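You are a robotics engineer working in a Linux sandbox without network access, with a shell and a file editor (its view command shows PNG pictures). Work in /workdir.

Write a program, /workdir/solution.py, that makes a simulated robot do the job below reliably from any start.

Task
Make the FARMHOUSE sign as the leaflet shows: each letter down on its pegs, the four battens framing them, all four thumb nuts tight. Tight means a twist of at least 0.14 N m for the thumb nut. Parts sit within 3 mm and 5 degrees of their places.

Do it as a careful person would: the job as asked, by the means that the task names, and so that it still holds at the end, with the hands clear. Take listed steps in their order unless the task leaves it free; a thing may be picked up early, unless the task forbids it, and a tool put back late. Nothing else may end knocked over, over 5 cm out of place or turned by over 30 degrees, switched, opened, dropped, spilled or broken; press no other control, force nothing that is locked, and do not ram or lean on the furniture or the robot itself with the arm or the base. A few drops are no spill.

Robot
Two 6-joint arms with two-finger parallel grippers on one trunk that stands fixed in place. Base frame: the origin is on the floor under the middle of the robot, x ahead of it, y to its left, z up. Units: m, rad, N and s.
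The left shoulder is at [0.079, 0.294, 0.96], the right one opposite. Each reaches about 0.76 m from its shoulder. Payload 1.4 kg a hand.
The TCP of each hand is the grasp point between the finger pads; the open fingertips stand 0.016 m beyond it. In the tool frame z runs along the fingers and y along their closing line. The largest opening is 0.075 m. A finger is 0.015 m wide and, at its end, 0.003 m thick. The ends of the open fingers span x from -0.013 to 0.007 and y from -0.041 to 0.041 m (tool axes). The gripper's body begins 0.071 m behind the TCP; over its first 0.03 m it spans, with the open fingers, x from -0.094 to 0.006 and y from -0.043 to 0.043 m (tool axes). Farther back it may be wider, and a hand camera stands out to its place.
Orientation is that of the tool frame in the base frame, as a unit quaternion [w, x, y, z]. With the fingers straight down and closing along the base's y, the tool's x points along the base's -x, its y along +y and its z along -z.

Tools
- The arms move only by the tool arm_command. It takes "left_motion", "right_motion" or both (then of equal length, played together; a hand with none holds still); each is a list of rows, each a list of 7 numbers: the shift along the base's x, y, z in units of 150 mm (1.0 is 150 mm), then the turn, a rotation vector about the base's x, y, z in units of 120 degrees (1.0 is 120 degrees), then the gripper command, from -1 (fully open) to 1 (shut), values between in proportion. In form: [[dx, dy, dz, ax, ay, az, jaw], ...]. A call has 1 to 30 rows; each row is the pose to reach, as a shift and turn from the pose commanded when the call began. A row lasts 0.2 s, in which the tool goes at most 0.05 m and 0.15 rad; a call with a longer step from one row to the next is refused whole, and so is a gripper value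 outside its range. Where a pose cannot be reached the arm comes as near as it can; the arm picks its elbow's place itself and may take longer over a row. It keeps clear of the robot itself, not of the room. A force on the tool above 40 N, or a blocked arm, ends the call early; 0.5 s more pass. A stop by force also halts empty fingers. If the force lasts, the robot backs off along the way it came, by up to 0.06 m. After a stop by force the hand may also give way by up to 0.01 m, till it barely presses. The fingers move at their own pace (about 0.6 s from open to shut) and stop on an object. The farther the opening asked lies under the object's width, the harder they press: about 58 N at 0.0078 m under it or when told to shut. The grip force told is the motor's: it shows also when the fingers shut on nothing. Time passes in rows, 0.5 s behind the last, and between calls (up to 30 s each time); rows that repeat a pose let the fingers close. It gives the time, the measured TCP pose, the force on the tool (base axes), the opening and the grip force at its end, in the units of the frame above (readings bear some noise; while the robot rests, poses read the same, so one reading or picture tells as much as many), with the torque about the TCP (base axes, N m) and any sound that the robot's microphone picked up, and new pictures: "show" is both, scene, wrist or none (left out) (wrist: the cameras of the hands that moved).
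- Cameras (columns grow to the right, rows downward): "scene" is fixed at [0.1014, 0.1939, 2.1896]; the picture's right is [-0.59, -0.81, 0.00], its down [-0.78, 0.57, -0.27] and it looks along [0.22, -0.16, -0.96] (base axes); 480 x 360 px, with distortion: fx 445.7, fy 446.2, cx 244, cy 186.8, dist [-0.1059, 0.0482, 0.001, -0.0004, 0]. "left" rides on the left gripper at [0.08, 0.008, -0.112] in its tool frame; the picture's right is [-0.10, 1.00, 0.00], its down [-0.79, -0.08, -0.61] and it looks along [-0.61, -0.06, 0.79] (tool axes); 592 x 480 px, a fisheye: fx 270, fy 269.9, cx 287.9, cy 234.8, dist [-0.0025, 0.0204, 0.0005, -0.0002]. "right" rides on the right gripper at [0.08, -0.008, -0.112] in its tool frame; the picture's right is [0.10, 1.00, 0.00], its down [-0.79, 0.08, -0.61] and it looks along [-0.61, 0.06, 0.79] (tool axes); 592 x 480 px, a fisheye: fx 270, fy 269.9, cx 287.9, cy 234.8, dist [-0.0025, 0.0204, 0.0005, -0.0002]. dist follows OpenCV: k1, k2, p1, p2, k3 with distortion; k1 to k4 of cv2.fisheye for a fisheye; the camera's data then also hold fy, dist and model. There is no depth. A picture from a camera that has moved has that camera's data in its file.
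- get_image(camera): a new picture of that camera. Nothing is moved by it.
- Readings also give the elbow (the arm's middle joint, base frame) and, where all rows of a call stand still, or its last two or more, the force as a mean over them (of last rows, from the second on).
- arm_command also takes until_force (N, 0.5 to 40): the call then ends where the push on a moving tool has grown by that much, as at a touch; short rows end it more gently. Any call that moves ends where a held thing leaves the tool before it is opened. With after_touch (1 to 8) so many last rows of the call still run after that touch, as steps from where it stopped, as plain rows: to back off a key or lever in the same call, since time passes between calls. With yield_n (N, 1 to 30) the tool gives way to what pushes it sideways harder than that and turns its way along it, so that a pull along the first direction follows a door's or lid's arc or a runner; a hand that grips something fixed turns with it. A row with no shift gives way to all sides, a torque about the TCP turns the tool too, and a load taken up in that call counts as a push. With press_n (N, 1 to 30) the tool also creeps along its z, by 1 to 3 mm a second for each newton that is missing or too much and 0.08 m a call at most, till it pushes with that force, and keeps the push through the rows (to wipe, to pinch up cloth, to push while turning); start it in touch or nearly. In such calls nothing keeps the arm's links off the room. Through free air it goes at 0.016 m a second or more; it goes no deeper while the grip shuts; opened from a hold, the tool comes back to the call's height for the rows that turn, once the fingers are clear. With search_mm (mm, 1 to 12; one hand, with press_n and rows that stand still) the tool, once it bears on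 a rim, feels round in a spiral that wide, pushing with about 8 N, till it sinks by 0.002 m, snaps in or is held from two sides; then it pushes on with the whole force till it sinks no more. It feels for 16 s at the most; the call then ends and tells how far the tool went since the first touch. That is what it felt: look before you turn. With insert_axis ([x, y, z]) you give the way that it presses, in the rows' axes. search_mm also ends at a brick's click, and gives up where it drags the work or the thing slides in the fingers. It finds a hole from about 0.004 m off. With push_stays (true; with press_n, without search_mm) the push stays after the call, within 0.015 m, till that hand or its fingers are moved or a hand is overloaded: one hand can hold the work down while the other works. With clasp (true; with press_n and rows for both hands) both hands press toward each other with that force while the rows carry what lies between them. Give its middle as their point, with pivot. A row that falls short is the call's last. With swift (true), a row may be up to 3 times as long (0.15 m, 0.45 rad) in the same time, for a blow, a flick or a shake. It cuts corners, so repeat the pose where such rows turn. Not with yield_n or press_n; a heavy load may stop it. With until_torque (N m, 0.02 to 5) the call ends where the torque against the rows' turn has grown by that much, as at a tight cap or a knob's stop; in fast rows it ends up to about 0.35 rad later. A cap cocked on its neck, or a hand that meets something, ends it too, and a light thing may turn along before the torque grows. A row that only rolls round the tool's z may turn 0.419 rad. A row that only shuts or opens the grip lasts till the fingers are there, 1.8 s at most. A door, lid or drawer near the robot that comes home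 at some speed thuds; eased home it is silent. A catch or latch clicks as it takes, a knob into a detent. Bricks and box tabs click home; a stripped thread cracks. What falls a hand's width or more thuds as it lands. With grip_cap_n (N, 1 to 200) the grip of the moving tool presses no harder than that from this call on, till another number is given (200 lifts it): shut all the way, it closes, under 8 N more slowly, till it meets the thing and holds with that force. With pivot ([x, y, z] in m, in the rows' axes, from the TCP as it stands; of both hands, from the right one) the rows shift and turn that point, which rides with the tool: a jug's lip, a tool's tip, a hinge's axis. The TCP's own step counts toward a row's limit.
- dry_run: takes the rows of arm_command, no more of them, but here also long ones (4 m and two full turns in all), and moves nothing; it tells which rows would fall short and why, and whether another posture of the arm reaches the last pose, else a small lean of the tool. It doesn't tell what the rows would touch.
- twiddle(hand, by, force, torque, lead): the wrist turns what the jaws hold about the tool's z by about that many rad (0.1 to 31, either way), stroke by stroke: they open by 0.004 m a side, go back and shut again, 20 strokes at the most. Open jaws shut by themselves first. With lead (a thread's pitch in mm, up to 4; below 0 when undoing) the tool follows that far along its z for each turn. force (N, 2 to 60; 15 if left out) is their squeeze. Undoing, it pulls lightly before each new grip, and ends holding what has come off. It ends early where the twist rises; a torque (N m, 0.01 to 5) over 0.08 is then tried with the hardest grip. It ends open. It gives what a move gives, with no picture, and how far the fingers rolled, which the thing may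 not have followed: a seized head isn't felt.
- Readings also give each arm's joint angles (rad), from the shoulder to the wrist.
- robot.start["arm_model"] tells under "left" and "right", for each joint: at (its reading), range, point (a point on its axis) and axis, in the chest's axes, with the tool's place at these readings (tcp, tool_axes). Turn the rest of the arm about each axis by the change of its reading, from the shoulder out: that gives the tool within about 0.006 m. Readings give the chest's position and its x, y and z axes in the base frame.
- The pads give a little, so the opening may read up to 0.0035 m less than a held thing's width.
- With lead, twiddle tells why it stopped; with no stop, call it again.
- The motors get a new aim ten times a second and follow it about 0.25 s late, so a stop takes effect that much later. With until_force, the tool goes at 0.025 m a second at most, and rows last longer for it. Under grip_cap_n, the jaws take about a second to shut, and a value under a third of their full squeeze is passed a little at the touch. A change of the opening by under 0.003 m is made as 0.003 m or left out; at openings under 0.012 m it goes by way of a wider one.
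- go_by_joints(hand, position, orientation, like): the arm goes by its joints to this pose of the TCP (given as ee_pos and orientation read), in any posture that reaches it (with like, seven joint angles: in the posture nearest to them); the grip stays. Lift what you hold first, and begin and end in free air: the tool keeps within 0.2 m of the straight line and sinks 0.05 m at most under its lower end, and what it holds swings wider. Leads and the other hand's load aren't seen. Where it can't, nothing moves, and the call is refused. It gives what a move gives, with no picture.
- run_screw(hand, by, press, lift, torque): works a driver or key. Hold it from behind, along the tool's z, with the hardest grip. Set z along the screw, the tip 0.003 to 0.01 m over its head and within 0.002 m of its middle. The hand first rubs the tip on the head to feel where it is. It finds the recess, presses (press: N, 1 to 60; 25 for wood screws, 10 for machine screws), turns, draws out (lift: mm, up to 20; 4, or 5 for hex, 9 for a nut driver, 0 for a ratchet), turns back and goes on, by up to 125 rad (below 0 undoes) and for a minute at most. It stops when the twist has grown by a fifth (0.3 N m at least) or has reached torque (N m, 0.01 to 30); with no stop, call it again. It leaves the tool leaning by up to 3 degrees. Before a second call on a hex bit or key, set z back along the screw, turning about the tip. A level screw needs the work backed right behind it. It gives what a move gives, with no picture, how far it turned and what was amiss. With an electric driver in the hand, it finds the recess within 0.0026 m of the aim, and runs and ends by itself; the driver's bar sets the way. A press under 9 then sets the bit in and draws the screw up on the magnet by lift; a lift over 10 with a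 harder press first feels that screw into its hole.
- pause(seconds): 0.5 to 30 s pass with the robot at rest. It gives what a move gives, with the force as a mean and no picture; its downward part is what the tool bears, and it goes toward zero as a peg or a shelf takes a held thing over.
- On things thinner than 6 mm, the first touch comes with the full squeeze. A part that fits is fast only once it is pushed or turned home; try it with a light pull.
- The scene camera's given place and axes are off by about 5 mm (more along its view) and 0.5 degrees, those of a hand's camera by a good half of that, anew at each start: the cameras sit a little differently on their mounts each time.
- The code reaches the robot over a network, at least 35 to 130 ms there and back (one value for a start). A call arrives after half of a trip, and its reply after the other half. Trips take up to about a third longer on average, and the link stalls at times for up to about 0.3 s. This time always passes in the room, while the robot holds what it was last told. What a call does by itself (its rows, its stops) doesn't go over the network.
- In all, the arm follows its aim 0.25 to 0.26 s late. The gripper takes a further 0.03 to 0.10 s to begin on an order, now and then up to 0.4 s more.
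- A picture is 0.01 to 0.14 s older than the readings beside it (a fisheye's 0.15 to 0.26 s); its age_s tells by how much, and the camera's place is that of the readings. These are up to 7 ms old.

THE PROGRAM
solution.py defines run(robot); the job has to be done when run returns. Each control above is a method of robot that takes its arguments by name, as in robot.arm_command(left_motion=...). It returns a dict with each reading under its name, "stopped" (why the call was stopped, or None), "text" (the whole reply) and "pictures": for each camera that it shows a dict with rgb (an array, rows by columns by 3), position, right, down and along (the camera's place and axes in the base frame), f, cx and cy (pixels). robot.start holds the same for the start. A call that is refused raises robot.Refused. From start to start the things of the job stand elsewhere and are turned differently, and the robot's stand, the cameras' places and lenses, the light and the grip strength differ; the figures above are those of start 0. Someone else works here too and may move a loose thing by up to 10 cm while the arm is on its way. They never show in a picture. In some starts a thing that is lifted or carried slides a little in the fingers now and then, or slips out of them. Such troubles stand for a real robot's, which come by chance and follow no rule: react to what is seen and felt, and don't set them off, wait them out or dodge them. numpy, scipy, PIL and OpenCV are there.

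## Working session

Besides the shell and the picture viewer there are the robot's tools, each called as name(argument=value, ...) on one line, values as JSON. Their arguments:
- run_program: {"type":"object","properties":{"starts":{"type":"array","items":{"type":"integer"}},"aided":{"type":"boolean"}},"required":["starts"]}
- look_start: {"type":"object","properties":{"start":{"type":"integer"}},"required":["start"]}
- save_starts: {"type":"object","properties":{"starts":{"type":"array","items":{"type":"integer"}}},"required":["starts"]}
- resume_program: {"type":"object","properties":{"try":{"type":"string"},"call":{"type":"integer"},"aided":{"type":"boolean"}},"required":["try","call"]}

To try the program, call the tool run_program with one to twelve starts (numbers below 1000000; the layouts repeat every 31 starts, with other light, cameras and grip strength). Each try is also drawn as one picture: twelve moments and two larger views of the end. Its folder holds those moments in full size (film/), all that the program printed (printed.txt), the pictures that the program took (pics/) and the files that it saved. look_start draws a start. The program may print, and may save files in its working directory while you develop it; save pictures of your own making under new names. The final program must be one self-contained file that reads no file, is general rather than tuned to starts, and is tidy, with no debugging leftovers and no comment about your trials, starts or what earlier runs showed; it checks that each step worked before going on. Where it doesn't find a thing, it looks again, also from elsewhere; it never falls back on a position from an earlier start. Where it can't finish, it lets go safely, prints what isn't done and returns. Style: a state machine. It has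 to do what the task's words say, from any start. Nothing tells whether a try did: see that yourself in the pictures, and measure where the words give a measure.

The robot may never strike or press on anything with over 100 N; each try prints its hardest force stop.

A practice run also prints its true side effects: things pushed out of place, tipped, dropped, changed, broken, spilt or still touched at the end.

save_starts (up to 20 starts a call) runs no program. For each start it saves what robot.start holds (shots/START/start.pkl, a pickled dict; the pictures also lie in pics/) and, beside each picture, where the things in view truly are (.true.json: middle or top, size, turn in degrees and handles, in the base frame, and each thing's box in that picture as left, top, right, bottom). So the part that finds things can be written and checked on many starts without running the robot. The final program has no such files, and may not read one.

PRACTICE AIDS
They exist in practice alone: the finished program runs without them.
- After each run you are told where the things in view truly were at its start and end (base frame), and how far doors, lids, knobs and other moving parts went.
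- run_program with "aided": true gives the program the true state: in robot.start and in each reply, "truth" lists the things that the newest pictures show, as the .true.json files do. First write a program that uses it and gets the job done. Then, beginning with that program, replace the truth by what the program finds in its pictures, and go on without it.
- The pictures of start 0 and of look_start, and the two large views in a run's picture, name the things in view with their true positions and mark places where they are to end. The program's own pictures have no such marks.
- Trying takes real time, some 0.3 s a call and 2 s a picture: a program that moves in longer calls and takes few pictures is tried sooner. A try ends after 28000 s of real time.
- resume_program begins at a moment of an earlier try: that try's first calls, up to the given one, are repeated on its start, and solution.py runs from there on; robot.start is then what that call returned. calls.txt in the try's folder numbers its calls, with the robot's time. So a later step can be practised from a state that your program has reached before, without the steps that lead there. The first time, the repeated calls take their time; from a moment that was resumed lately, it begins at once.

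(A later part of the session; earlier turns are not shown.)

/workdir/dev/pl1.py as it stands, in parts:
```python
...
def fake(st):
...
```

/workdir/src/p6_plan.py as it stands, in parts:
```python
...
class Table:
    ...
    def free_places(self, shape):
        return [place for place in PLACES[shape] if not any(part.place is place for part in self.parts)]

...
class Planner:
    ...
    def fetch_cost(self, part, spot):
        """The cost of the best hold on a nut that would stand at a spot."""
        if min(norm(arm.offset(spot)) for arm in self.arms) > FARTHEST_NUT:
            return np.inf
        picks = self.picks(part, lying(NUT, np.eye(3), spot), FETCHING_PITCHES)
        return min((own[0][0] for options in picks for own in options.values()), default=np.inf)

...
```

```bash
cd /workdir/dev; cat > fm1.py <<'E'
from pl1 import *
for st in map(int,sys.argv[1:]):
    tb,arms,P=fake(st)
    for p in tb.parts:
        if p.shape is not NUT: p.place=tb.free_places(p.shape)[0];p.pose=p.place
        else: p.pose=None
    p=tb.parts[-1];print(st,arms[0].calibration.state[:2])
    for v in (260,245,230,215,200,190,184,170,160,140,110,90):
        print('%4d'%v,*['%4.1f'%c if np.isfinite(c) else '  - ' for c in [P.fetch_cost(p,np.array([u*MM,v*MM,0])) for u in range(-480,1,30)]],flush=True)
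E
python3 fm1.py 23 > /tmp/a & python3 fm1.py 27 > /tmp/b; wait; cat /tmp/a /tmp/b
```

```text
23 [0.5172 0.0104]
 260   -    -    -    -    -    -    -    -    -    -    -    -    -    -    -    -    - 
 245   -    -    -    -    -    -    -    -    -    -    -    -    -    -    -    -    - 
 230   -    -    -    -    -    -    -    -    -    -    -    -    -    -    -    -    - 
 215   -    -    -    -    -    -    -    -    -    -    -    -    -    -    -    -    - 
 200   -    -    -   4.6  3.3  3.9  3.4   -    -    -    -    -    -    -    -    -    - 
 190   -    -   3.2  2.2  1.9  2.2  2.0  4.3   -    -    -    -    -    -    -    -    - 
 184   -   3.5  2.2  1.8  1.7  1.9  1.7   -    -    -    -    -    -    -    -    -    - 
 170  2.5  2.1  1.5  1.3  1.2  1.3  1.2  1.6  4.6   -    -    -    -    -    -    -    - 
 160  1.8  2.6  1.2  1.1  1.0  1.1  1.0  1.3  2.2  2.9  3.9   -    -    -    -    -    - 
 140  1.2  1.4  0.9  0.9  0.9  0.9  0.9  0.9  0.9  1.0  1.2  1.4  1.8  3.7   -    -    - 
 110  0.9  0.9  0.6  0.5  0.5  0.5  0.5  0.5  0.5  0.5  0.5  0.5  0.7  0.9  1.2  2.0   - 
  90  0.6  0.9  0.5  0.5  0.5  0.5  0.5  0.8  0.8  0.9  1.1  1.4  1.8  2.0  2.2  2.7  4.5
27 [ 0.4676 -0.09  ]
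 260   -   4.6  3.8  3.7  3.8  4.3   -    -    -    -    -    -    -    -    -    -    - 
 245  2.2  1.9  1.8  2.0  1.9  1.9  2.1  2.4  3.5   -    -    -    -    -    -    -    - 
 230  1.5  1.3  1.3  1.4  1.3  1.3  1.4  2.4  2.6  3.4  5.2   -    -    -    -    -   3.3
 215  1.1  1.0  1.0  1.0  1.0  1.0  1.1  1.8  3.1  3.8  5.2   -    -    -    -   5.1  3.2
 200  0.9  0.9  0.9  0.9  0.9  0.9  0.9  1.5  2.4  3.7   -    -    -    -    -    -   5.2
 190  0.9  0.9  0.9  0.9  0.9  0.9  0.9  1.2  5.1  6.0   -    -    -    -    -    -   6.8
 184  0.9  0.8  0.7  0.7  0.7  0.9  0.9   -   4.5  5.1   -    -    -    -    -    -   6.5
 170  0.6  0.7  0.5  0.5  0.5  0.5  0.6  0.6  0.8  1.0  1.4  2.6   -    -    -   1.7  1.1
 160  0.5  0.9  0.5  0.5  0.5  0.5  0.5  0.5  0.6  0.7  1.0  1.5  3.2   -   2.2  1.2  0.8
 140  0.5  0.9  0.5  0.5  0.5  0.5  0.5  0.5  0.5  0.5  0.6  0.8  1.1  1.7  1.0  0.7  0.5
 110  0.3  0.5  0.2  0.2  0.2  0.2  0.3  0.3  0.4  0.5  0.5  0.5  0.5  0.7  0.5  0.5  0.5
  90  0.2  0.3  0.2  0.2  0.2  0.2  0.2  0.2  0.2  0.3  0.5  0.9  1.8  2.1  1.6  0.8  0.4
```

```bash
cd /workdir; for s in 48; do echo == $s; grep -v "^choose\|^vet\|^grip\|^release\|^check\|^recover\|^let_go\|^  see" runs/029_start$s/trace.txt | cut -c1-150 | sed -n '/nuts/,$p' | uniq | sed -n '1,150p'; done
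```

```text
== 48
  nuts (412,2,-1) r0.432 f0 (257,255,-9) r0.658 f0 (-471,107,-6) r0.537 f0 (-346,168,-1) r0.581 f0
drag 51 t108 rt189 
    move 52 (0.1,-1.3,2.5) F[6.1, 1.0, 0.8]
    move 54 (-2.4,0.4,1.2) F[1.3, -0.5, 3.1]
    fit thumb nut 0.87/45 (-6.0,6.8,0.0) tilt0.0
    move 57 (0.8,-1.8,-0.6) F[-13.1, -0.7, 3.4]
    move 58 (0.6,3.4,4.4) F[-7.4, -1.4, 3.1]
    drew 59 (-30.0,-61.7,0.0) (-24.6,-64.8,-7.3) [11.0, -0.5, -2.3]
    move 60 (-3.1,-0.6,-2.5) F[-0.1, -0.3, -4.9]
seek 60 t133 rt221 
  nuts (412,2,-1) r0.432 f0 (230,199,-9) r0.603 f1 (-471,107,-6) r0.537 f0 (-346,168,-1) r0.581 f0
inspect 62 t138 rt229 
    ways a66 (-346,168,-1) c0.83 0.00 -0.24@60 -0.34@280 -0.28@240 -0.25
  nuts (412,2,-1) r0.432 f0 (230,199,-9) r0.603 f1 (-471,107,-6) r0.536 f0 (-346,168,-1) r0.580 f0
approach 70 t148 rt247 thumb nut stop cost0.5 at(-346,168,-1) yaw-0 tilt0 left w21 o37 p36 l0 to(-372,-55,-1) tilt0
    fit thumb nut 1.00/54 (1.3,0.3,0.2) tilt0.1
    fit thumb nut 1.00/55 (-0.3,-1.0,-0.7) tilt0.3
carry 79 t164 rt287 
    fit thumb nut 0.96/26 (-0.1,1.5,-0.0) tilt0.3
lay_down 81 t168 rt299 
    fit thumb nut 0.69/18 (1.1,0.4,10.7) tilt0.4
    move 83 (-1.7,5.1,1.9) F[-4.2, -2.1, 2.4]
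    fit thumb nut 0.78/21 (-3.2,5.0,7.7) tilt0.7
    move 85 (-1.5,2.8,1.2) F[-0.3, 1.0, 6.2]
  nuts (412,2,-1) r0.432 f0 (230,199,-9) r0.603 f1 (-471,107,-6) r0.537 f0 (-372,-55,-1) r0.359 f1
inspect 88 t176 rt322 
    ways a67 (-372,-55,-1) c0.62 -0.02 -0.14@120 -0.13@260 -0.02@200 0.00
    ways a66 (-372,-55,-1) c0.69 0.00 -0.08@160 -0.22@100 -0.11@340 -0.23
    ways a56 (-372,-55,-1) c0.61 0.00 -0.17@200 -0.13@260 -0.22@340 -0.26
  nuts (412,2,-1) r0.433 f0 (230,199,-9) r0.603 f1 (-471,107,-6) r0.537 f0 (-370,-51,-1) r0.363 f1
approach 102 t198 rt363 thumb nut  cost0.0 at(-370,-51,-1) yaw0 tilt0 left w21 o37 p10 l-0
    fit thumb nut 0.72/44 (-2.3,-0.1,-0.5) tilt0.0
    fit thumb nut 0.75/44 (0.4,0.1,-0.4) tilt0.1
carry 113 t217 rt413 
    fit thumb nut 1.00/23 (-2.2,-2.3,0.0) tilt0.8
align 115 t221 rt421 
    fit thumb nut 1.00/23 (-0.8,0.3,19.4) tilt0.2
    fit thumb nut 1.00/23 (0.3,1.8,16.6) tilt0.2
    fit thumb nut 1.00/23 (0.3,2.0,16.5) tilt0.1
engage 120 t224 rt439 
    move 121 (1.2,4.7,8.4) F[-4.8, 0.8, 12.2]
    fit thumb nut 1.00/23 (0.4,2.1,16.4) tilt0.1
    fit thumb nut 1.00/23 (0.5,2.3,16.3) tilt0.1
retry 124 t230 rt469 
align 125 t232 rt474 
    fit thumb nut 1.00/23 (-1.7,-0.9,12.6) tilt0.7
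    fit thumb nut 1.00/23 (0.6,1.5,12.7) tilt0.6
engage 128 t233 rt482 
    move 129 (1.2,0.6,0.2) F[-3.4, -0.6, 7.3]
    fit thumb nut 1.00/23 (0.8,-1.7,8.3) tilt1.1
    fit thumb nut 1.00/23 (0.8,-1.6,8.3) tilt1.2
retry 132 t240 rt512 
align 133 t241 rt519 
    fit thumb nut 1.00/23 (0.9,-1.8,8.4) tilt1.1
    fit thumb nut 1.00/22 (1.1,-2.3,9.1) tilt1.0
    fit thumb nut 1.00/23 (1.0,-2.2,8.9) tilt1.1
    fit thumb nut 1.00/23 (1.1,-2.4,9.1) tilt1.1
    fit thumb nut 1.00/23 (1.1,-2.3,9.1) tilt1.1
    fit thumb nut 1.00/23 (2.1,-2.8,18.3) tilt0.9
    fit thumb nut 1.00/23 (0.9,-1.9,8.4) tilt0.9
engage 146 t252 rt578 
    move 147 (1.6,1.8,1.2) F[-6.1, 0.1, 7.0]
    fit thumb nut 1.00/23 (0.7,-1.9,8.3) tilt1.2
    fit thumb nut 1.00/23 (0.8,-1.8,8.2) tilt1.1
retry 150 t258 rt607 
align 151 t260 rt615 
    fit thumb nut 1.00/23 (1.0,-2.3,8.8) tilt1.1
    fit thumb nut 1.00/22 (1.1,-2.5,9.1) tilt0.9
    fit thumb nut 1.00/22 (1.1,-2.2,8.8) tilt0.8
    fit thumb nut 1.00/22 (1.1,-2.1,8.9) tilt0.7
    fit thumb nut 1.00/23 (0.8,-0.9,10.2) tilt0.9
    fit thumb nut 1.00/23 (1.0,-1.8,9.4) tilt0.8
    fit thumb nut 1.00/22 (-1.9,-0.1,18.2) tilt0.9
engage 164 t271 rt681 
    move 165 (2.3,-0.9,-3.0) F[-2.1, 0.9, 6.3]
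    fit thumb nut 1.00/23 (0.5,-2.0,8.3) tilt3.0
    fit thumb nut 1.00/23 (0.5,-2.0,8.2) tilt2.9
retry 168 t277 rt714 
align 169 t279 rt722 
    fit thumb nut 1.00/23 (1.1,-2.6,9.3) tilt1.3
    fit thumb nut 1.00/22 (1.1,-2.4,9.1) tilt1.0
    fit thumb nut 1.00/22 (1.2,-2.6,9.4) tilt1.0
    fit thumb nut 1.00/22 (1.2,-2.6,9.3) tilt0.8
    fit thumb nut 1.00/22 (1.2,-2.3,9.3) tilt0.8
    fit thumb nut 1.00/22 (1.2,-2.5,9.4) tilt0.8
    fit thumb nut 1.00/23 (1.2,-2.5,9.4) tilt0.8
engage 182 t289 rt790 
    move 183 (1.4,-1.3,-5.7) F[-0.8, -0.4, 3.1]
    fit thumb nut 1.00/23 (0.7,-1.9,8.9) tilt1.3
    fit thumb nut 1.00/23 (0.7,-1.9,8.6) tilt1.5
retry 186 t296 rt823 
align 187 t298 rt833 
    fit thumb nut 0.95/21 (-4.3,-4.4,20.7) tilt1.7
    fit thumb nut 1.00/22 (1.0,-2.1,8.7) tilt1.1
    fit thumb nut 1.00/22 (1.0,-2.1,8.8) tilt0.8
    fit thumb nut 1.00/22 (1.1,-2.2,9.1) tilt1.1
    fit thumb nut 1.00/22 (1.1,-2.3,9.3) tilt0.9
    fit thumb nut 1.00/22 (1.1,-2.2,9.2) tilt0.8
    fit thumb nut 1.00/22 (1.0,-2.3,9.2) tilt0.8
engage 200 t308 rt899 
    move 201 (0.3,-2.2,-4.4) F[-0.5, 1.1, 2.0]
    fit thumb nut 1.00/23 (0.8,-2.4,8.7) tilt2.1
    fit thumb nut 1.00/23 (0.7,-2.4,8.4) tilt2.5
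retry 204 t314 rt932 
align 205 t316 rt941 
    fit thumb nut 0.95/21 (1.6,-3.3,10.2) tilt1.3
    fit thumb nut 0.86/19 (1.5,-3.2,10.3) tilt1.3
    fit thumb nut 0.95/21 (1.6,-3.1,10.4) tilt0.9
    fit thumb nut 0.95/21 (-1.1,-1.1,23.2) tilt1.0
    fit thumb nut 1.00/22 (1.1,-1.9,9.1) tilt0.3
    fit thumb nut 1.00/22 (1.2,-1.8,9.1) tilt0.4
    fit thumb nut 1.00/22 (1.0,-1.6,9.1) tilt0.7
engage 218 t328 rt1009 
    move 219 (-0.2,-0.9,-4.6) F[-1.9, 0.4, 1.6]
    fit thumb nut 0.87/20 (0.8,-2.1,8.8) tilt2.3
    fit thumb nut 0.96/22 (0.8,-2.3,8.8) tilt2.8
retry 222 t334 rt1043 
align 223 t336 rt1052 
    fit thumb nut 0.95/21 (1.3,-3.0,10.1) tilt2.4
    fit thumb nut 0.95/21 (1.4,-3.1,10.1) tilt1.5
    fit thumb nut 0.95/21 (1.5,-3.2,10.1) tilt1.1
    fit thumb nut 0.95/21 (1.4,-3.1,10.1) tilt0.9
    fit thumb nut 0.95/21 (1.3,-4.6,11.8) tilt0.6
    fit thumb nut 0.95/21 (1.5,-2.9,10.0) tilt0.3
    fit thumb nut 1.00/22 (-4.0,-3.6,19.3) tilt0.8
engage 236 t346 rt1115 
    move 237 (1.4,-0.5,-3.3) F[-0.1, -1.5, 2.2]
    fit thumb nut 0.95/21 (1.0,-2.8,9.2) tilt2.7
    fit thumb nut 1.00/23 (0.8,-2.8,8.7) tilt3.3
retry 240 t352 rt1147 
!! Trouble the thumb nut does not go onto its pins 241
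PRINT retry: the thumb nut does not go onto its pins
put_back 241 t354 rt1156 
seek 247 t369 rt1216 
  nuts (412,2,-1) r0.432 f0 (230,199,-9) r0.602 f1 (-471,107,-6) r0.529 f0 (-349,-54,1) r0.351 f2
inspect 249 t372 rt1222 
    ways a67 (412,2,-1) c0.76 0.00 -0.15@20 -0.20@220 -0.15@180 -0.10
    ways a67 (412,2,-1) c0.81 0.00 -0.12@80 -0.25@300 -0.23@260 -0.21
  nuts (414,1,-1) r0.431 f0 (230,199,-9) r0.602 f1 (-471,107,-6) r0.529 f0 (-349,-54,1) r0.351 f2
approach 261 t392 rt1246 thumb nut  cost0.0 at(414,1,-1) yaw0 tilt0 right w21 o37 p10 l-0
    fit thumb nut 0.82/50 (4.8,-1.4,0.7) tilt0.2
    fit thumb nut 0.83/49 (0.2,-0.6,0.6) tilt0.3
carry 270 t408 rt1279 
    fit thumb nut 1.00/20 (-1.4,1.9,-0.0) tilt0.3
align 272 t411 rt1286 
    fit thumb nut 0.85/17 (-5.8,-0.1,18.6) tilt0.2
    fit thumb nut 1.00/20 (-1.3,2.1,14.0) tilt0.1
    fit thumb nut 1.00/20 (0.3,4.1,14.1) tilt0.6
    fit thumb nut 1.00/20 (0.8,3.6,13.4) tilt0.5
    fit thumb nut 1.00/20 (0.3,2.0,13.4) tilt0.4
```

```bash
cd /workdir; for s in 48; do echo == $s; grep -v "^choose\|^vet\|^grip\|^release\|^check\|^recover\|^let_go\|^  see" runs/029_start$s/trace.txt | cut -c1-130 | sed -n '/nuts/,$p' | uniq | sed -n '151,330p' | sed 's/fit thumb nut//; s/ t[0-9]* rt[0-9]*//' | tr -s ' ' | tr '\n' '|' | sed 's/|\(engage\|approach\|inspect\|PRINT\)/\n\1/g'; done
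```

```text
== 48
engage 281 | move 282 (-0.5,-4.5,-7.8) F[1.3, 0.5, 1.6]| 1.00/20 (-0.4,-5.8,0.1) tilt2.6|retry 283 |align 284 | 1.00/20 (-0.2,-2.1,17.7) tilt0.4| 1.00/20 (-0.0,0.6,13.0) tilt0.3
engage 287 | move 288 (-0.3,-3.5,-7.2) F[0.1, 0.6, 2.6]| 1.00/20 (-0.5,-6.0,0.8) tilt2.3|retry 289 |align 290 | 1.00/20 (-0.4,-1.9,17.0) tilt0.6| 1.00/20 (-0.2,0.6,12.3) tilt0.3
engage 293 | move 294 (1.0,-3.0,-5.9) F[-0.5, -0.5, 3.0]| 1.00/20 (0.6,-5.1,2.1) tilt2.0|retry 295 |align 296 | 1.00/20 (-0.6,-3.0,16.4) tilt0.9| 1.00/20 (-0.3,2.5,14.8) tilt0.2| 1.00/20 (0.1,4.6,14.9) tilt0.3| 1.00/20 (1.1,3.8,14.9) tilt0.2
engage 303 | move 304 (0.2,-2.7,-5.0) F[0.3, 1.3, 2.5]| 1.00/20 (1.0,-3.0,3.0) tilt2.0|start_thread 305 | move 307 (-1.0,0.4,0.1) F[1.2, 0.1, -4.6]|run_down 308 |!! Lost the thumb nut does not show where it should be 309
PRINT run_down: the thumb nut does not show where it should be|seek 312 | nuts (290,-60,9) r0.344 f1 (230,199,-9) r0.602 f1 (-471,107,-6) r0.529 f0 (-349,-54,1) r0.351 f2
inspect 315 | ways a66 (290,-60,9) c0.84 0.00 -0.18@20 -0.28@200 -0.27@200 -0.12| ways a66 (290,-60,9) c0.47 -0.03 -0.04@20 -0.02@240 0.00@200 -0.11| ways a47 (290,-60,9) c0.76 0.00 -0.08@260 -0.07@280 -0.20@20 -0.09| nuts (279,-60,9) r0.343 f1 (230,199,-9) r0.602 f1 (-471,107,-6) r0.529 f0 (-349,-54,1) r0.351 f2
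approach 329 thumb nut cost0.0 at(279,-60,9) yaw0 tilt0 right w21 o37 p10 l-0| 0.95/58 (2.1,4.4,-1.1) tilt0.1| 0.88/52 (0.1,1.0,-1.3) tilt0.1|carry 339 | 1.00/18 (4.9,-1.5,0.0) tilt0.8|align 342 | 0.89/16 (0.9,1.3,20.4) tilt0.4| 1.00/19 (0.3,2.3,14.5) tilt0.1
engage 345 | move 346 (1.0,-3.5,-7.1) F[-0.7, 0.2, 2.7]| 1.00/19 (1.0,-5.0,0.9) tilt2.1|retry 347 |align 348 | 1.00/18 (-0.1,-2.3,17.2) tilt0.7| 1.00/18 (-0.1,0.8,13.4) tilt0.2
engage 351 | move 352 (-1.2,-2.2,-5.8) F[0.2, -0.4, 2.4]| 1.00/19 (-1.5,-4.6,2.2) tilt2.0|retry 353 |align 354 | 1.00/18 (-0.4,-2.4,17.8) tilt0.7| 1.00/18 (0.2,-0.0,12.8) tilt0.4| 1.00/18 (1.0,1.2,12.8) tilt0.1
engage 359 | move 360 (-0.1,-1.8,-5.1) F[-0.5, 0.2, 2.4]| 1.00/19 (0.7,-3.4,2.8) tilt1.7|start_thread 361 | move 363 (-0.5,-0.2,-0.9) F[-5.3, 1.3, 0.4]|run_down 364 |!! Lost the thumb nut does not show where it should be 365
PRINT run_down: the thumb nut does not show where it should be|seek 368 | nuts (293,-61,9) r0.343 f2 (230,199,-9) r0.602 f1 (-471,107,-6) r0.529 f0 (-349,-54,1) r0.351 f2
inspect 371 | ways a66 (293,-61,9) c0.76 0.00 -0.22@220 -0.34@100 -0.33@40 -0.32| nuts (281,-65,9) r0.337 f2 (230,199,-9) r0.602 f1 (-471,107,-6) r0.529 f0 (-349,-54,1) r0.351 f2
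approach 378 thumb nut cost0.0 at(281,-65,9) yaw0 tilt0 right w21 o37 p10 l0| 1.00/60 (5.3,0.4,-1.4) tilt0.1| 0.90/54 (0.1,1.8,-1.1) tilt0.2|carry 388 | 1.00/18 (3.3,2.6,-0.0) tilt0.9|align 390 | 0.83/15 (-0.6,1.0,22.0) tilt0.3| 1.00/18 (0.1,2.1,15.0) tilt0.2
engage 393 | move 394 (0.2,-3.3,-6.3) F[-0.9, -0.1, 1.8]| 1.00/18 (0.0,-5.3,1.7) tilt2.1|retry 395 |align 396 | 1.00/18 (-0.0,-2.8,18.1) tilt0.7| 1.00/18 (-0.6,1.4,14.5) tilt0.2| 1.00/18 (-0.1,3.9,14.6) tilt0.3| 1.00/18 (-0.1,2.3,14.6) tilt0.1
engage 403 | move 404 (0.4,-4.1,-6.1) F[-1.4, 0.4, 2.1]| 1.00/18 (0.1,-5.8,1.8) tilt2.3|retry 405 |align 406 | 1.00/18 (0.1,-1.8,18.6) tilt0.6| 1.00/18 (-1.3,0.2,13.0) tilt0.4| 1.00/18 (0.9,2.6,12.9) tilt0.4| 1.00/18 (-0.8,0.9,12.9) tilt0.3
engage 413 | move 414 (1.4,-3.2,-5.5) F[-0.2, -0.6, 2.2]| 1.00/18 (0.4,-5.4,2.4) tilt2.2|retry 415 |align 416 | 1.00/18 (-0.9,-1.8,17.6) tilt0.6| 1.00/18 (0.3,1.5,13.2) tilt0.4
engage 419 | move 420 (-0.0,-1.8,-4.9) F[0.7, 0.3, 1.5]| 1.00/18 (0.1,-3.5,3.0) tilt2.0|start_thread 421 | move 423 (-0.8,0.1,-1.0) F[-4.8, 1.0, 0.4]|run_down 424 |!! Lost the thumb nut does not show where it should be 425
PRINT run_down: the thumb nut does not show where it should be|seek 428 | nuts (293,-61,9) r0.343 f3 (230,199,-9) r0.602 f1 (-471,107,-6) r0.529 f0 (-349,-54,1) r0.351 f2
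inspect 431 | ways a67 (293,-61,9) c0.71 0.00 -0.28@220 -0.31@280 -0.31@240 -0.36| nuts (280,-66,9) r0.337 f3 (230,199,-9) r0.602 f1 (-471,107,-6) r0.529 f0 (-349,-54,1) r0.351 f2
inspect 434 | ways a67 (-349,-54,1) c0.34 -0.06 -0.06@0 0.00@300 -0.06@140 -0.08| ways a67 (-349,-54,1) c0.39 -0.01 -0.10@160 -0.12@340 0.00@260 -0.01|!! Lost the thumb nut does not show where it should be 442
PRINT inspect: the thumb nut does not show where it should be|seek 443 | nuts (280,-66,9) r0.337 f3 (230,199,-9) r0.602 f1 (-471,107,-6) r0.529 f0 (-451,119,-7) r0.535 f3
approach 450 thumb nut cost0.0 at(280,-66,9) yaw0 tilt0 right w21 o37 p10 l0| 0.98/60 (8.8,-0.3,-1.0) tilt0.2| 0.95/56 (0.9,0.6,-1.3) tilt0.1|carry 460 | 1.00/21 (2.4,5.5,-0.0) tilt0.5|align 462 | 0.86/18 (0.5,0.0,21.3) tilt0.2| 1.00/21 (0.2,0.9,13.7) tilt0.2
engage 465 | move 466 (-0.1,-2.6,-5.1) F[-0.8, -0.8, 2.6]| 1.00/21 (-0.0,-5.1,2.8) tilt2.0|retry 467 |align 468 | 1.00/21 (-0.6,-3.3,17.0) tilt0.9| 1.00/21 (0.4,1.7,12.7) tilt0.4
engage 471 | move 472 (-0.5,-3.1,-6.0) F[0.1, -0.6, 2.7]| 1.00/21 (-0.3,-4.3,1.9) tilt2.2|retry 473 |align 474 | 1.00/21 (0.0,0.5,17.4) tilt0.3| 1.00/21 (0.3,1.1,12.7) tilt0.2
engage 477 | move 478 (0.6,-3.2,-5.5) F[-0.4, -0.2, 2.9]| 1.00/21 (0.8,-5.0,2.3) tilt1.9|retry 479 |align 480 | 1.00/21 (0.5,-2.6,16.5) tilt0.7| 1.00/21 (0.5,1.8,14.0) tilt0.2
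engage 483 | move 484 (0.7,-3.4,-6.4) F[-1.2, -0.3, 2.5]| 1.00/21 (0.9,-5.2,1.5) tilt2.3|retry 485 |align 486 | 1.00/21 (0.6,-0.4,18.7) tilt0.2| 1.00/21 (-1.0,0.1,13.0) tilt0.4| 1.00/21 (-1.8,3.6,13.1) tilt0.3| 1.00/21 (-1.5,-0.4,13.0) tilt0.5| 1.00/21 (-1.3,1.2,13.1) tilt0.2
engage 495 | move 496 (0.6,-1.9,-4.7) F[0.3, -0.1, 2.3]| 1.00/21 (-0.9,-3.7,3.1) tilt1.8|start_thread 497 | move 499 (-0.1,-1.4,-2.4) F[-5.0, 1.1, 0.8]|run_down 500 |!! Lost the thumb nut does not show where it should be 501
PRINT run_down: the thumb nut does not show where it should be|seek 504 | nuts (294,-62,9) r0.342 f4 (230,199,-9) r0.602 f1 (-471,107,-6) r0.529 f0 (-451,119,-7) r0.535 f3
inspect 507 | ways a69 (-471,107,-6) c0.88 -0.49 -0.11@160 0.00@260 -0.16@0 -0.31| ways a68 (-471,107,-6) c0.21 -0.31 -0.06@200 -0.04@160 0.00@180 -0.29| ways a68 (-471,107,-6) c0.56 -0.16 -0.02@160 -0.00@120 0.00@80 -0.19|
```

```bash
cd /workdir; for s in 36 40 54 44 39 47 33 52 58 45 57; do echo == $s $(grep -A4 "^engage" runs/029_start$s/trace.txt | grep "fit" | awk '{print $5}'); done; grep -v "^choose\|^vet\|^grip\|^release\|^check\|^recover\|^let_go\|^  see\|  move\|^align\|^carry\|    fit\|^lay_d" runs/029_start57/trace.txt | cut -c1-130 | sed -n '/nuts/,$p' | grep -v "  nuts" | sed 's/thumb nut//; s/ t[0-9]* rt[0-9]*//' | tr -s ' '
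```

```text
== 36 (0.4,-0.4,7.9) (-0.9,0.5,4.5) (0.1,-0.2,5.6)
== 40 (0.0,-0.6,5.4) (-0.3,0.0,5.6) (0.5,-0.7,6.1) (-0.6,0.9,4.7)
== 54 (-0.2,-0.0,5.0) (0.1,-0.8,8.0) (-0.1,0.2,5.3)
== 44 (-0.6,0.6,5.2) (-0.4,0.5,5.0) (-0.2,-0.2,6.3) (-0.2,0.3,5.3)
== 39 (-0.5,-0.2,5.6) (-0.1,-0.4,7.6) (-0.6,0.8,5.1) (-0.1,0.1,5.4)
== 47 (-0.5,0.3,5.4) (-1.2,0.5,6.4) (0.2,0.7,7.1) (-0.5,0.8,5.1)
== 33 (0.3,-0.4,5.9) (-0.2,-0.2,6.0) (0.7,-0.8,6.4) (0.0,-0.3,6.4)
== 52 (0.2,-0.4,5.6) (-0.8,0.5,4.9) (-0.0,0.0,5.7) (0.4,-0.7,5.6)
== 58 (0.7,-1.1,6.1) (-0.4,-1.2,8.1) (0.5,-0.6,6.8) (0.1,-0.0,6.2)
== 45 (-0.8,0.2,5.3) (-0.3,0.2,5.3) (-0.3,-0.0,5.7) (-0.3,0.1,5.7)
== 57 (0.5,-0.4,14.4) (-1.9,2.5,10.6) (0.8,3.5,14.7) (0.8,0.3,10.6) (-1.7,-0.7,9.6) (0.9,-2.7,5.9) (0.6,-1.2,6.8) (-0.1,-0.1,6.0) (-0.3,0.3,5.2)
inspect 50 
 ways a68 (416,-144,-1) c0.77 0.00 -0.43@100 -0.38@280 -0.19@280 -0.16
approach 58 cost0.0 at(419,-147,-1) yaw0 tilt0 right w21 o37 p10 l-0
engage 82 
retry 86 
engage 94 
retry 98 
engage 104 
retry 108 
engage 116 
retry 120 
engage 126 
retry 130 
engage 138 
start_thread 140 
run_down 143 
!! Lost the does not show where it should be 144
PRINT run_down: the does not show where it should be
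seek 147 
survey 154 
inspect 162 
 ways a68 (269,-18,11) c0.69 -0.12 -0.15@340 -0.00@60 -0.11@180 0.00
 ways a69 (269,-18,11) c0.45 -0.08 -0.08@280 -0.08@280 -0.04@300 0.00
 ways a48 (269,-18,11) c0.72 -0.04 -0.11@260 -0.08@260 -0.24@160 0.00
 ways a24 (269,-18,11) c0.88 0.00 -0.12@140 -0.28@320 -0.24@60 -0.07
approach 181 stop cost10.3 at(268,-21,9) yaw-180 tilt180 right w21 o37 p36 l0 to(372,-55,2) tilt106
inspect 200 
 ways a69 (-207,200,-9) c0.83 0.00 -0.24@40 -0.28@20 -0.32@240 -0.28
approach 209 stop cost1.8 at(-203,200,-9) yaw0 tilt0 left w21 o37 p36 l-0 to(-210,-120,-1) tilt0
inspect 230 
 ways a68 (-210,-120,-1) c0.85 0.00 -0.25@200 -0.25@340 -0.18@320 -0.10
approach 241 cost0.0 at(-208,-124,-1) yaw0 tilt0 right w21 o37 p10 l-0
engage 257 
start_thread 259 
run_down 262 
inspect 265 
 ways a67 (-471,160,-9) c0.76 -0.21 -0.28@60 -0.27@340 -0.23@220 0.00
approach 274 stop cost11.8 at(-475,157,-9) yaw-180 tilt180 left w21 o37 p36 l-0 to(-372,110,2) tilt106
inspect 293 
 ways a69 (-372,110,1) c0.86 -0.39 -0.16@200 0.00@180 -0.27@300 -0.40
 ways a68 (-372,110,1) c0.66 -0.78 -0.51@160 0.00@0 -0.45@180 -0.77
approach 304 stop cost3.0 at(-375,110,1) yaw-90 tilt90 left w21 o37 p36 l-0 to(-70,-120,1) tilt24
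inspect 323 
 ways a68 (289,279,-9) c0.82 0.00 -0.33@80 -0.21@320 -0.15@280 -0.13
 ways a68 (289,279,-9) c0.79 0.00 -0.17@40 -0.21@240 -0.17@220 -0.16
drag 330 
 drew 336 (-23.7,-71.2,0.0) (-21.5,-71.3,-2.2) [6.3, -3.0, -0.8]
seek 337 
inspect 339 
 ways a67 (263,228,-9) c0.80 0.00 -0.11@80 -0.20@320 -0.21@260 -0.17
 ways a68 (263,228,-9) c0.79 0.00 -0.16@60 -0.19@240 -0.14@220 -0.12
approach 349 stop cost1.4 at(264,230,-9) yaw0 tilt0 right w21 o37 p47 l-0 to(372,-110,-1) tilt0
inspect 367 
 ways a68 (372,-55,1) c0.00 -0.13 0.00@340 -0.06@340 -0.05@160 -0.12
 ways a68 (372,-55,1) c0.79 -0.17 -0.09@300 0.00@300 -0.19@40 -0.29
 ways a24 (372,-55,1) c0.85 -0.28 -0.26@200 0.00@120 -0.25@300 -0.38
approach 384 stop cost3.5 at(371,-57,1) yaw-145 tilt90 right w21 o37 p-22 l-0 to(372,-55,1) tilt24
inspect 405 
 ways a67 (372,-110,-1) c0.82 0.00 -0.42@100 -0.44@340 -0.28@300 -0.19
approach 413 cost0.0 at(371,-108,-1) yaw0 tilt0 right w21 o37 p10 l-0
engage 430 
start_thread 432 
run_down 435 
inspect 438 
 ways a66 (-70,-120,-1) c0.78 0.00 -0.12@20 -0.25@200 -0.19@180 -0.11
 ways a68 (-70,-120,-1) c0.69 0.00 -0.32@200 -0.25@20 -0.13@20 -0.11
approach 485 cost2.7 at(-72,-118,-1) yaw0 tilt0 right w21 o37 p20 l0
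engage 500 
start_thread 502 
run_down 504 
inspect 508 
 ways a67 (372,-55,-1) c0.00 -0.06 0.00@320 -0.05@320 -0.12@160 -0.12
 ways a67 (372,-55,-1) c0.77 0.00 -0.41@120 -0.41@300 -0.17@300 -0.11
approach 520 stop cost0.0 at(372,-56,-1) yaw-0 tilt0 right w21 o37 p10 l0 to(-210,-120,-1) tilt0
inspect 540 
 ways a68 (-210,-120,-1) c0.85 0.00 -0.30@200 -0.32@340 -0.21@320 -0.20
approach 586 stop cost0.3 at(-206,-117,-1) yaw0 tilt0 left w21 o37 p-6 l0 to(-372,110,-1) tilt0
end 607 board [ 0.4113 -0.1304 0.7512 -1.5888]
```

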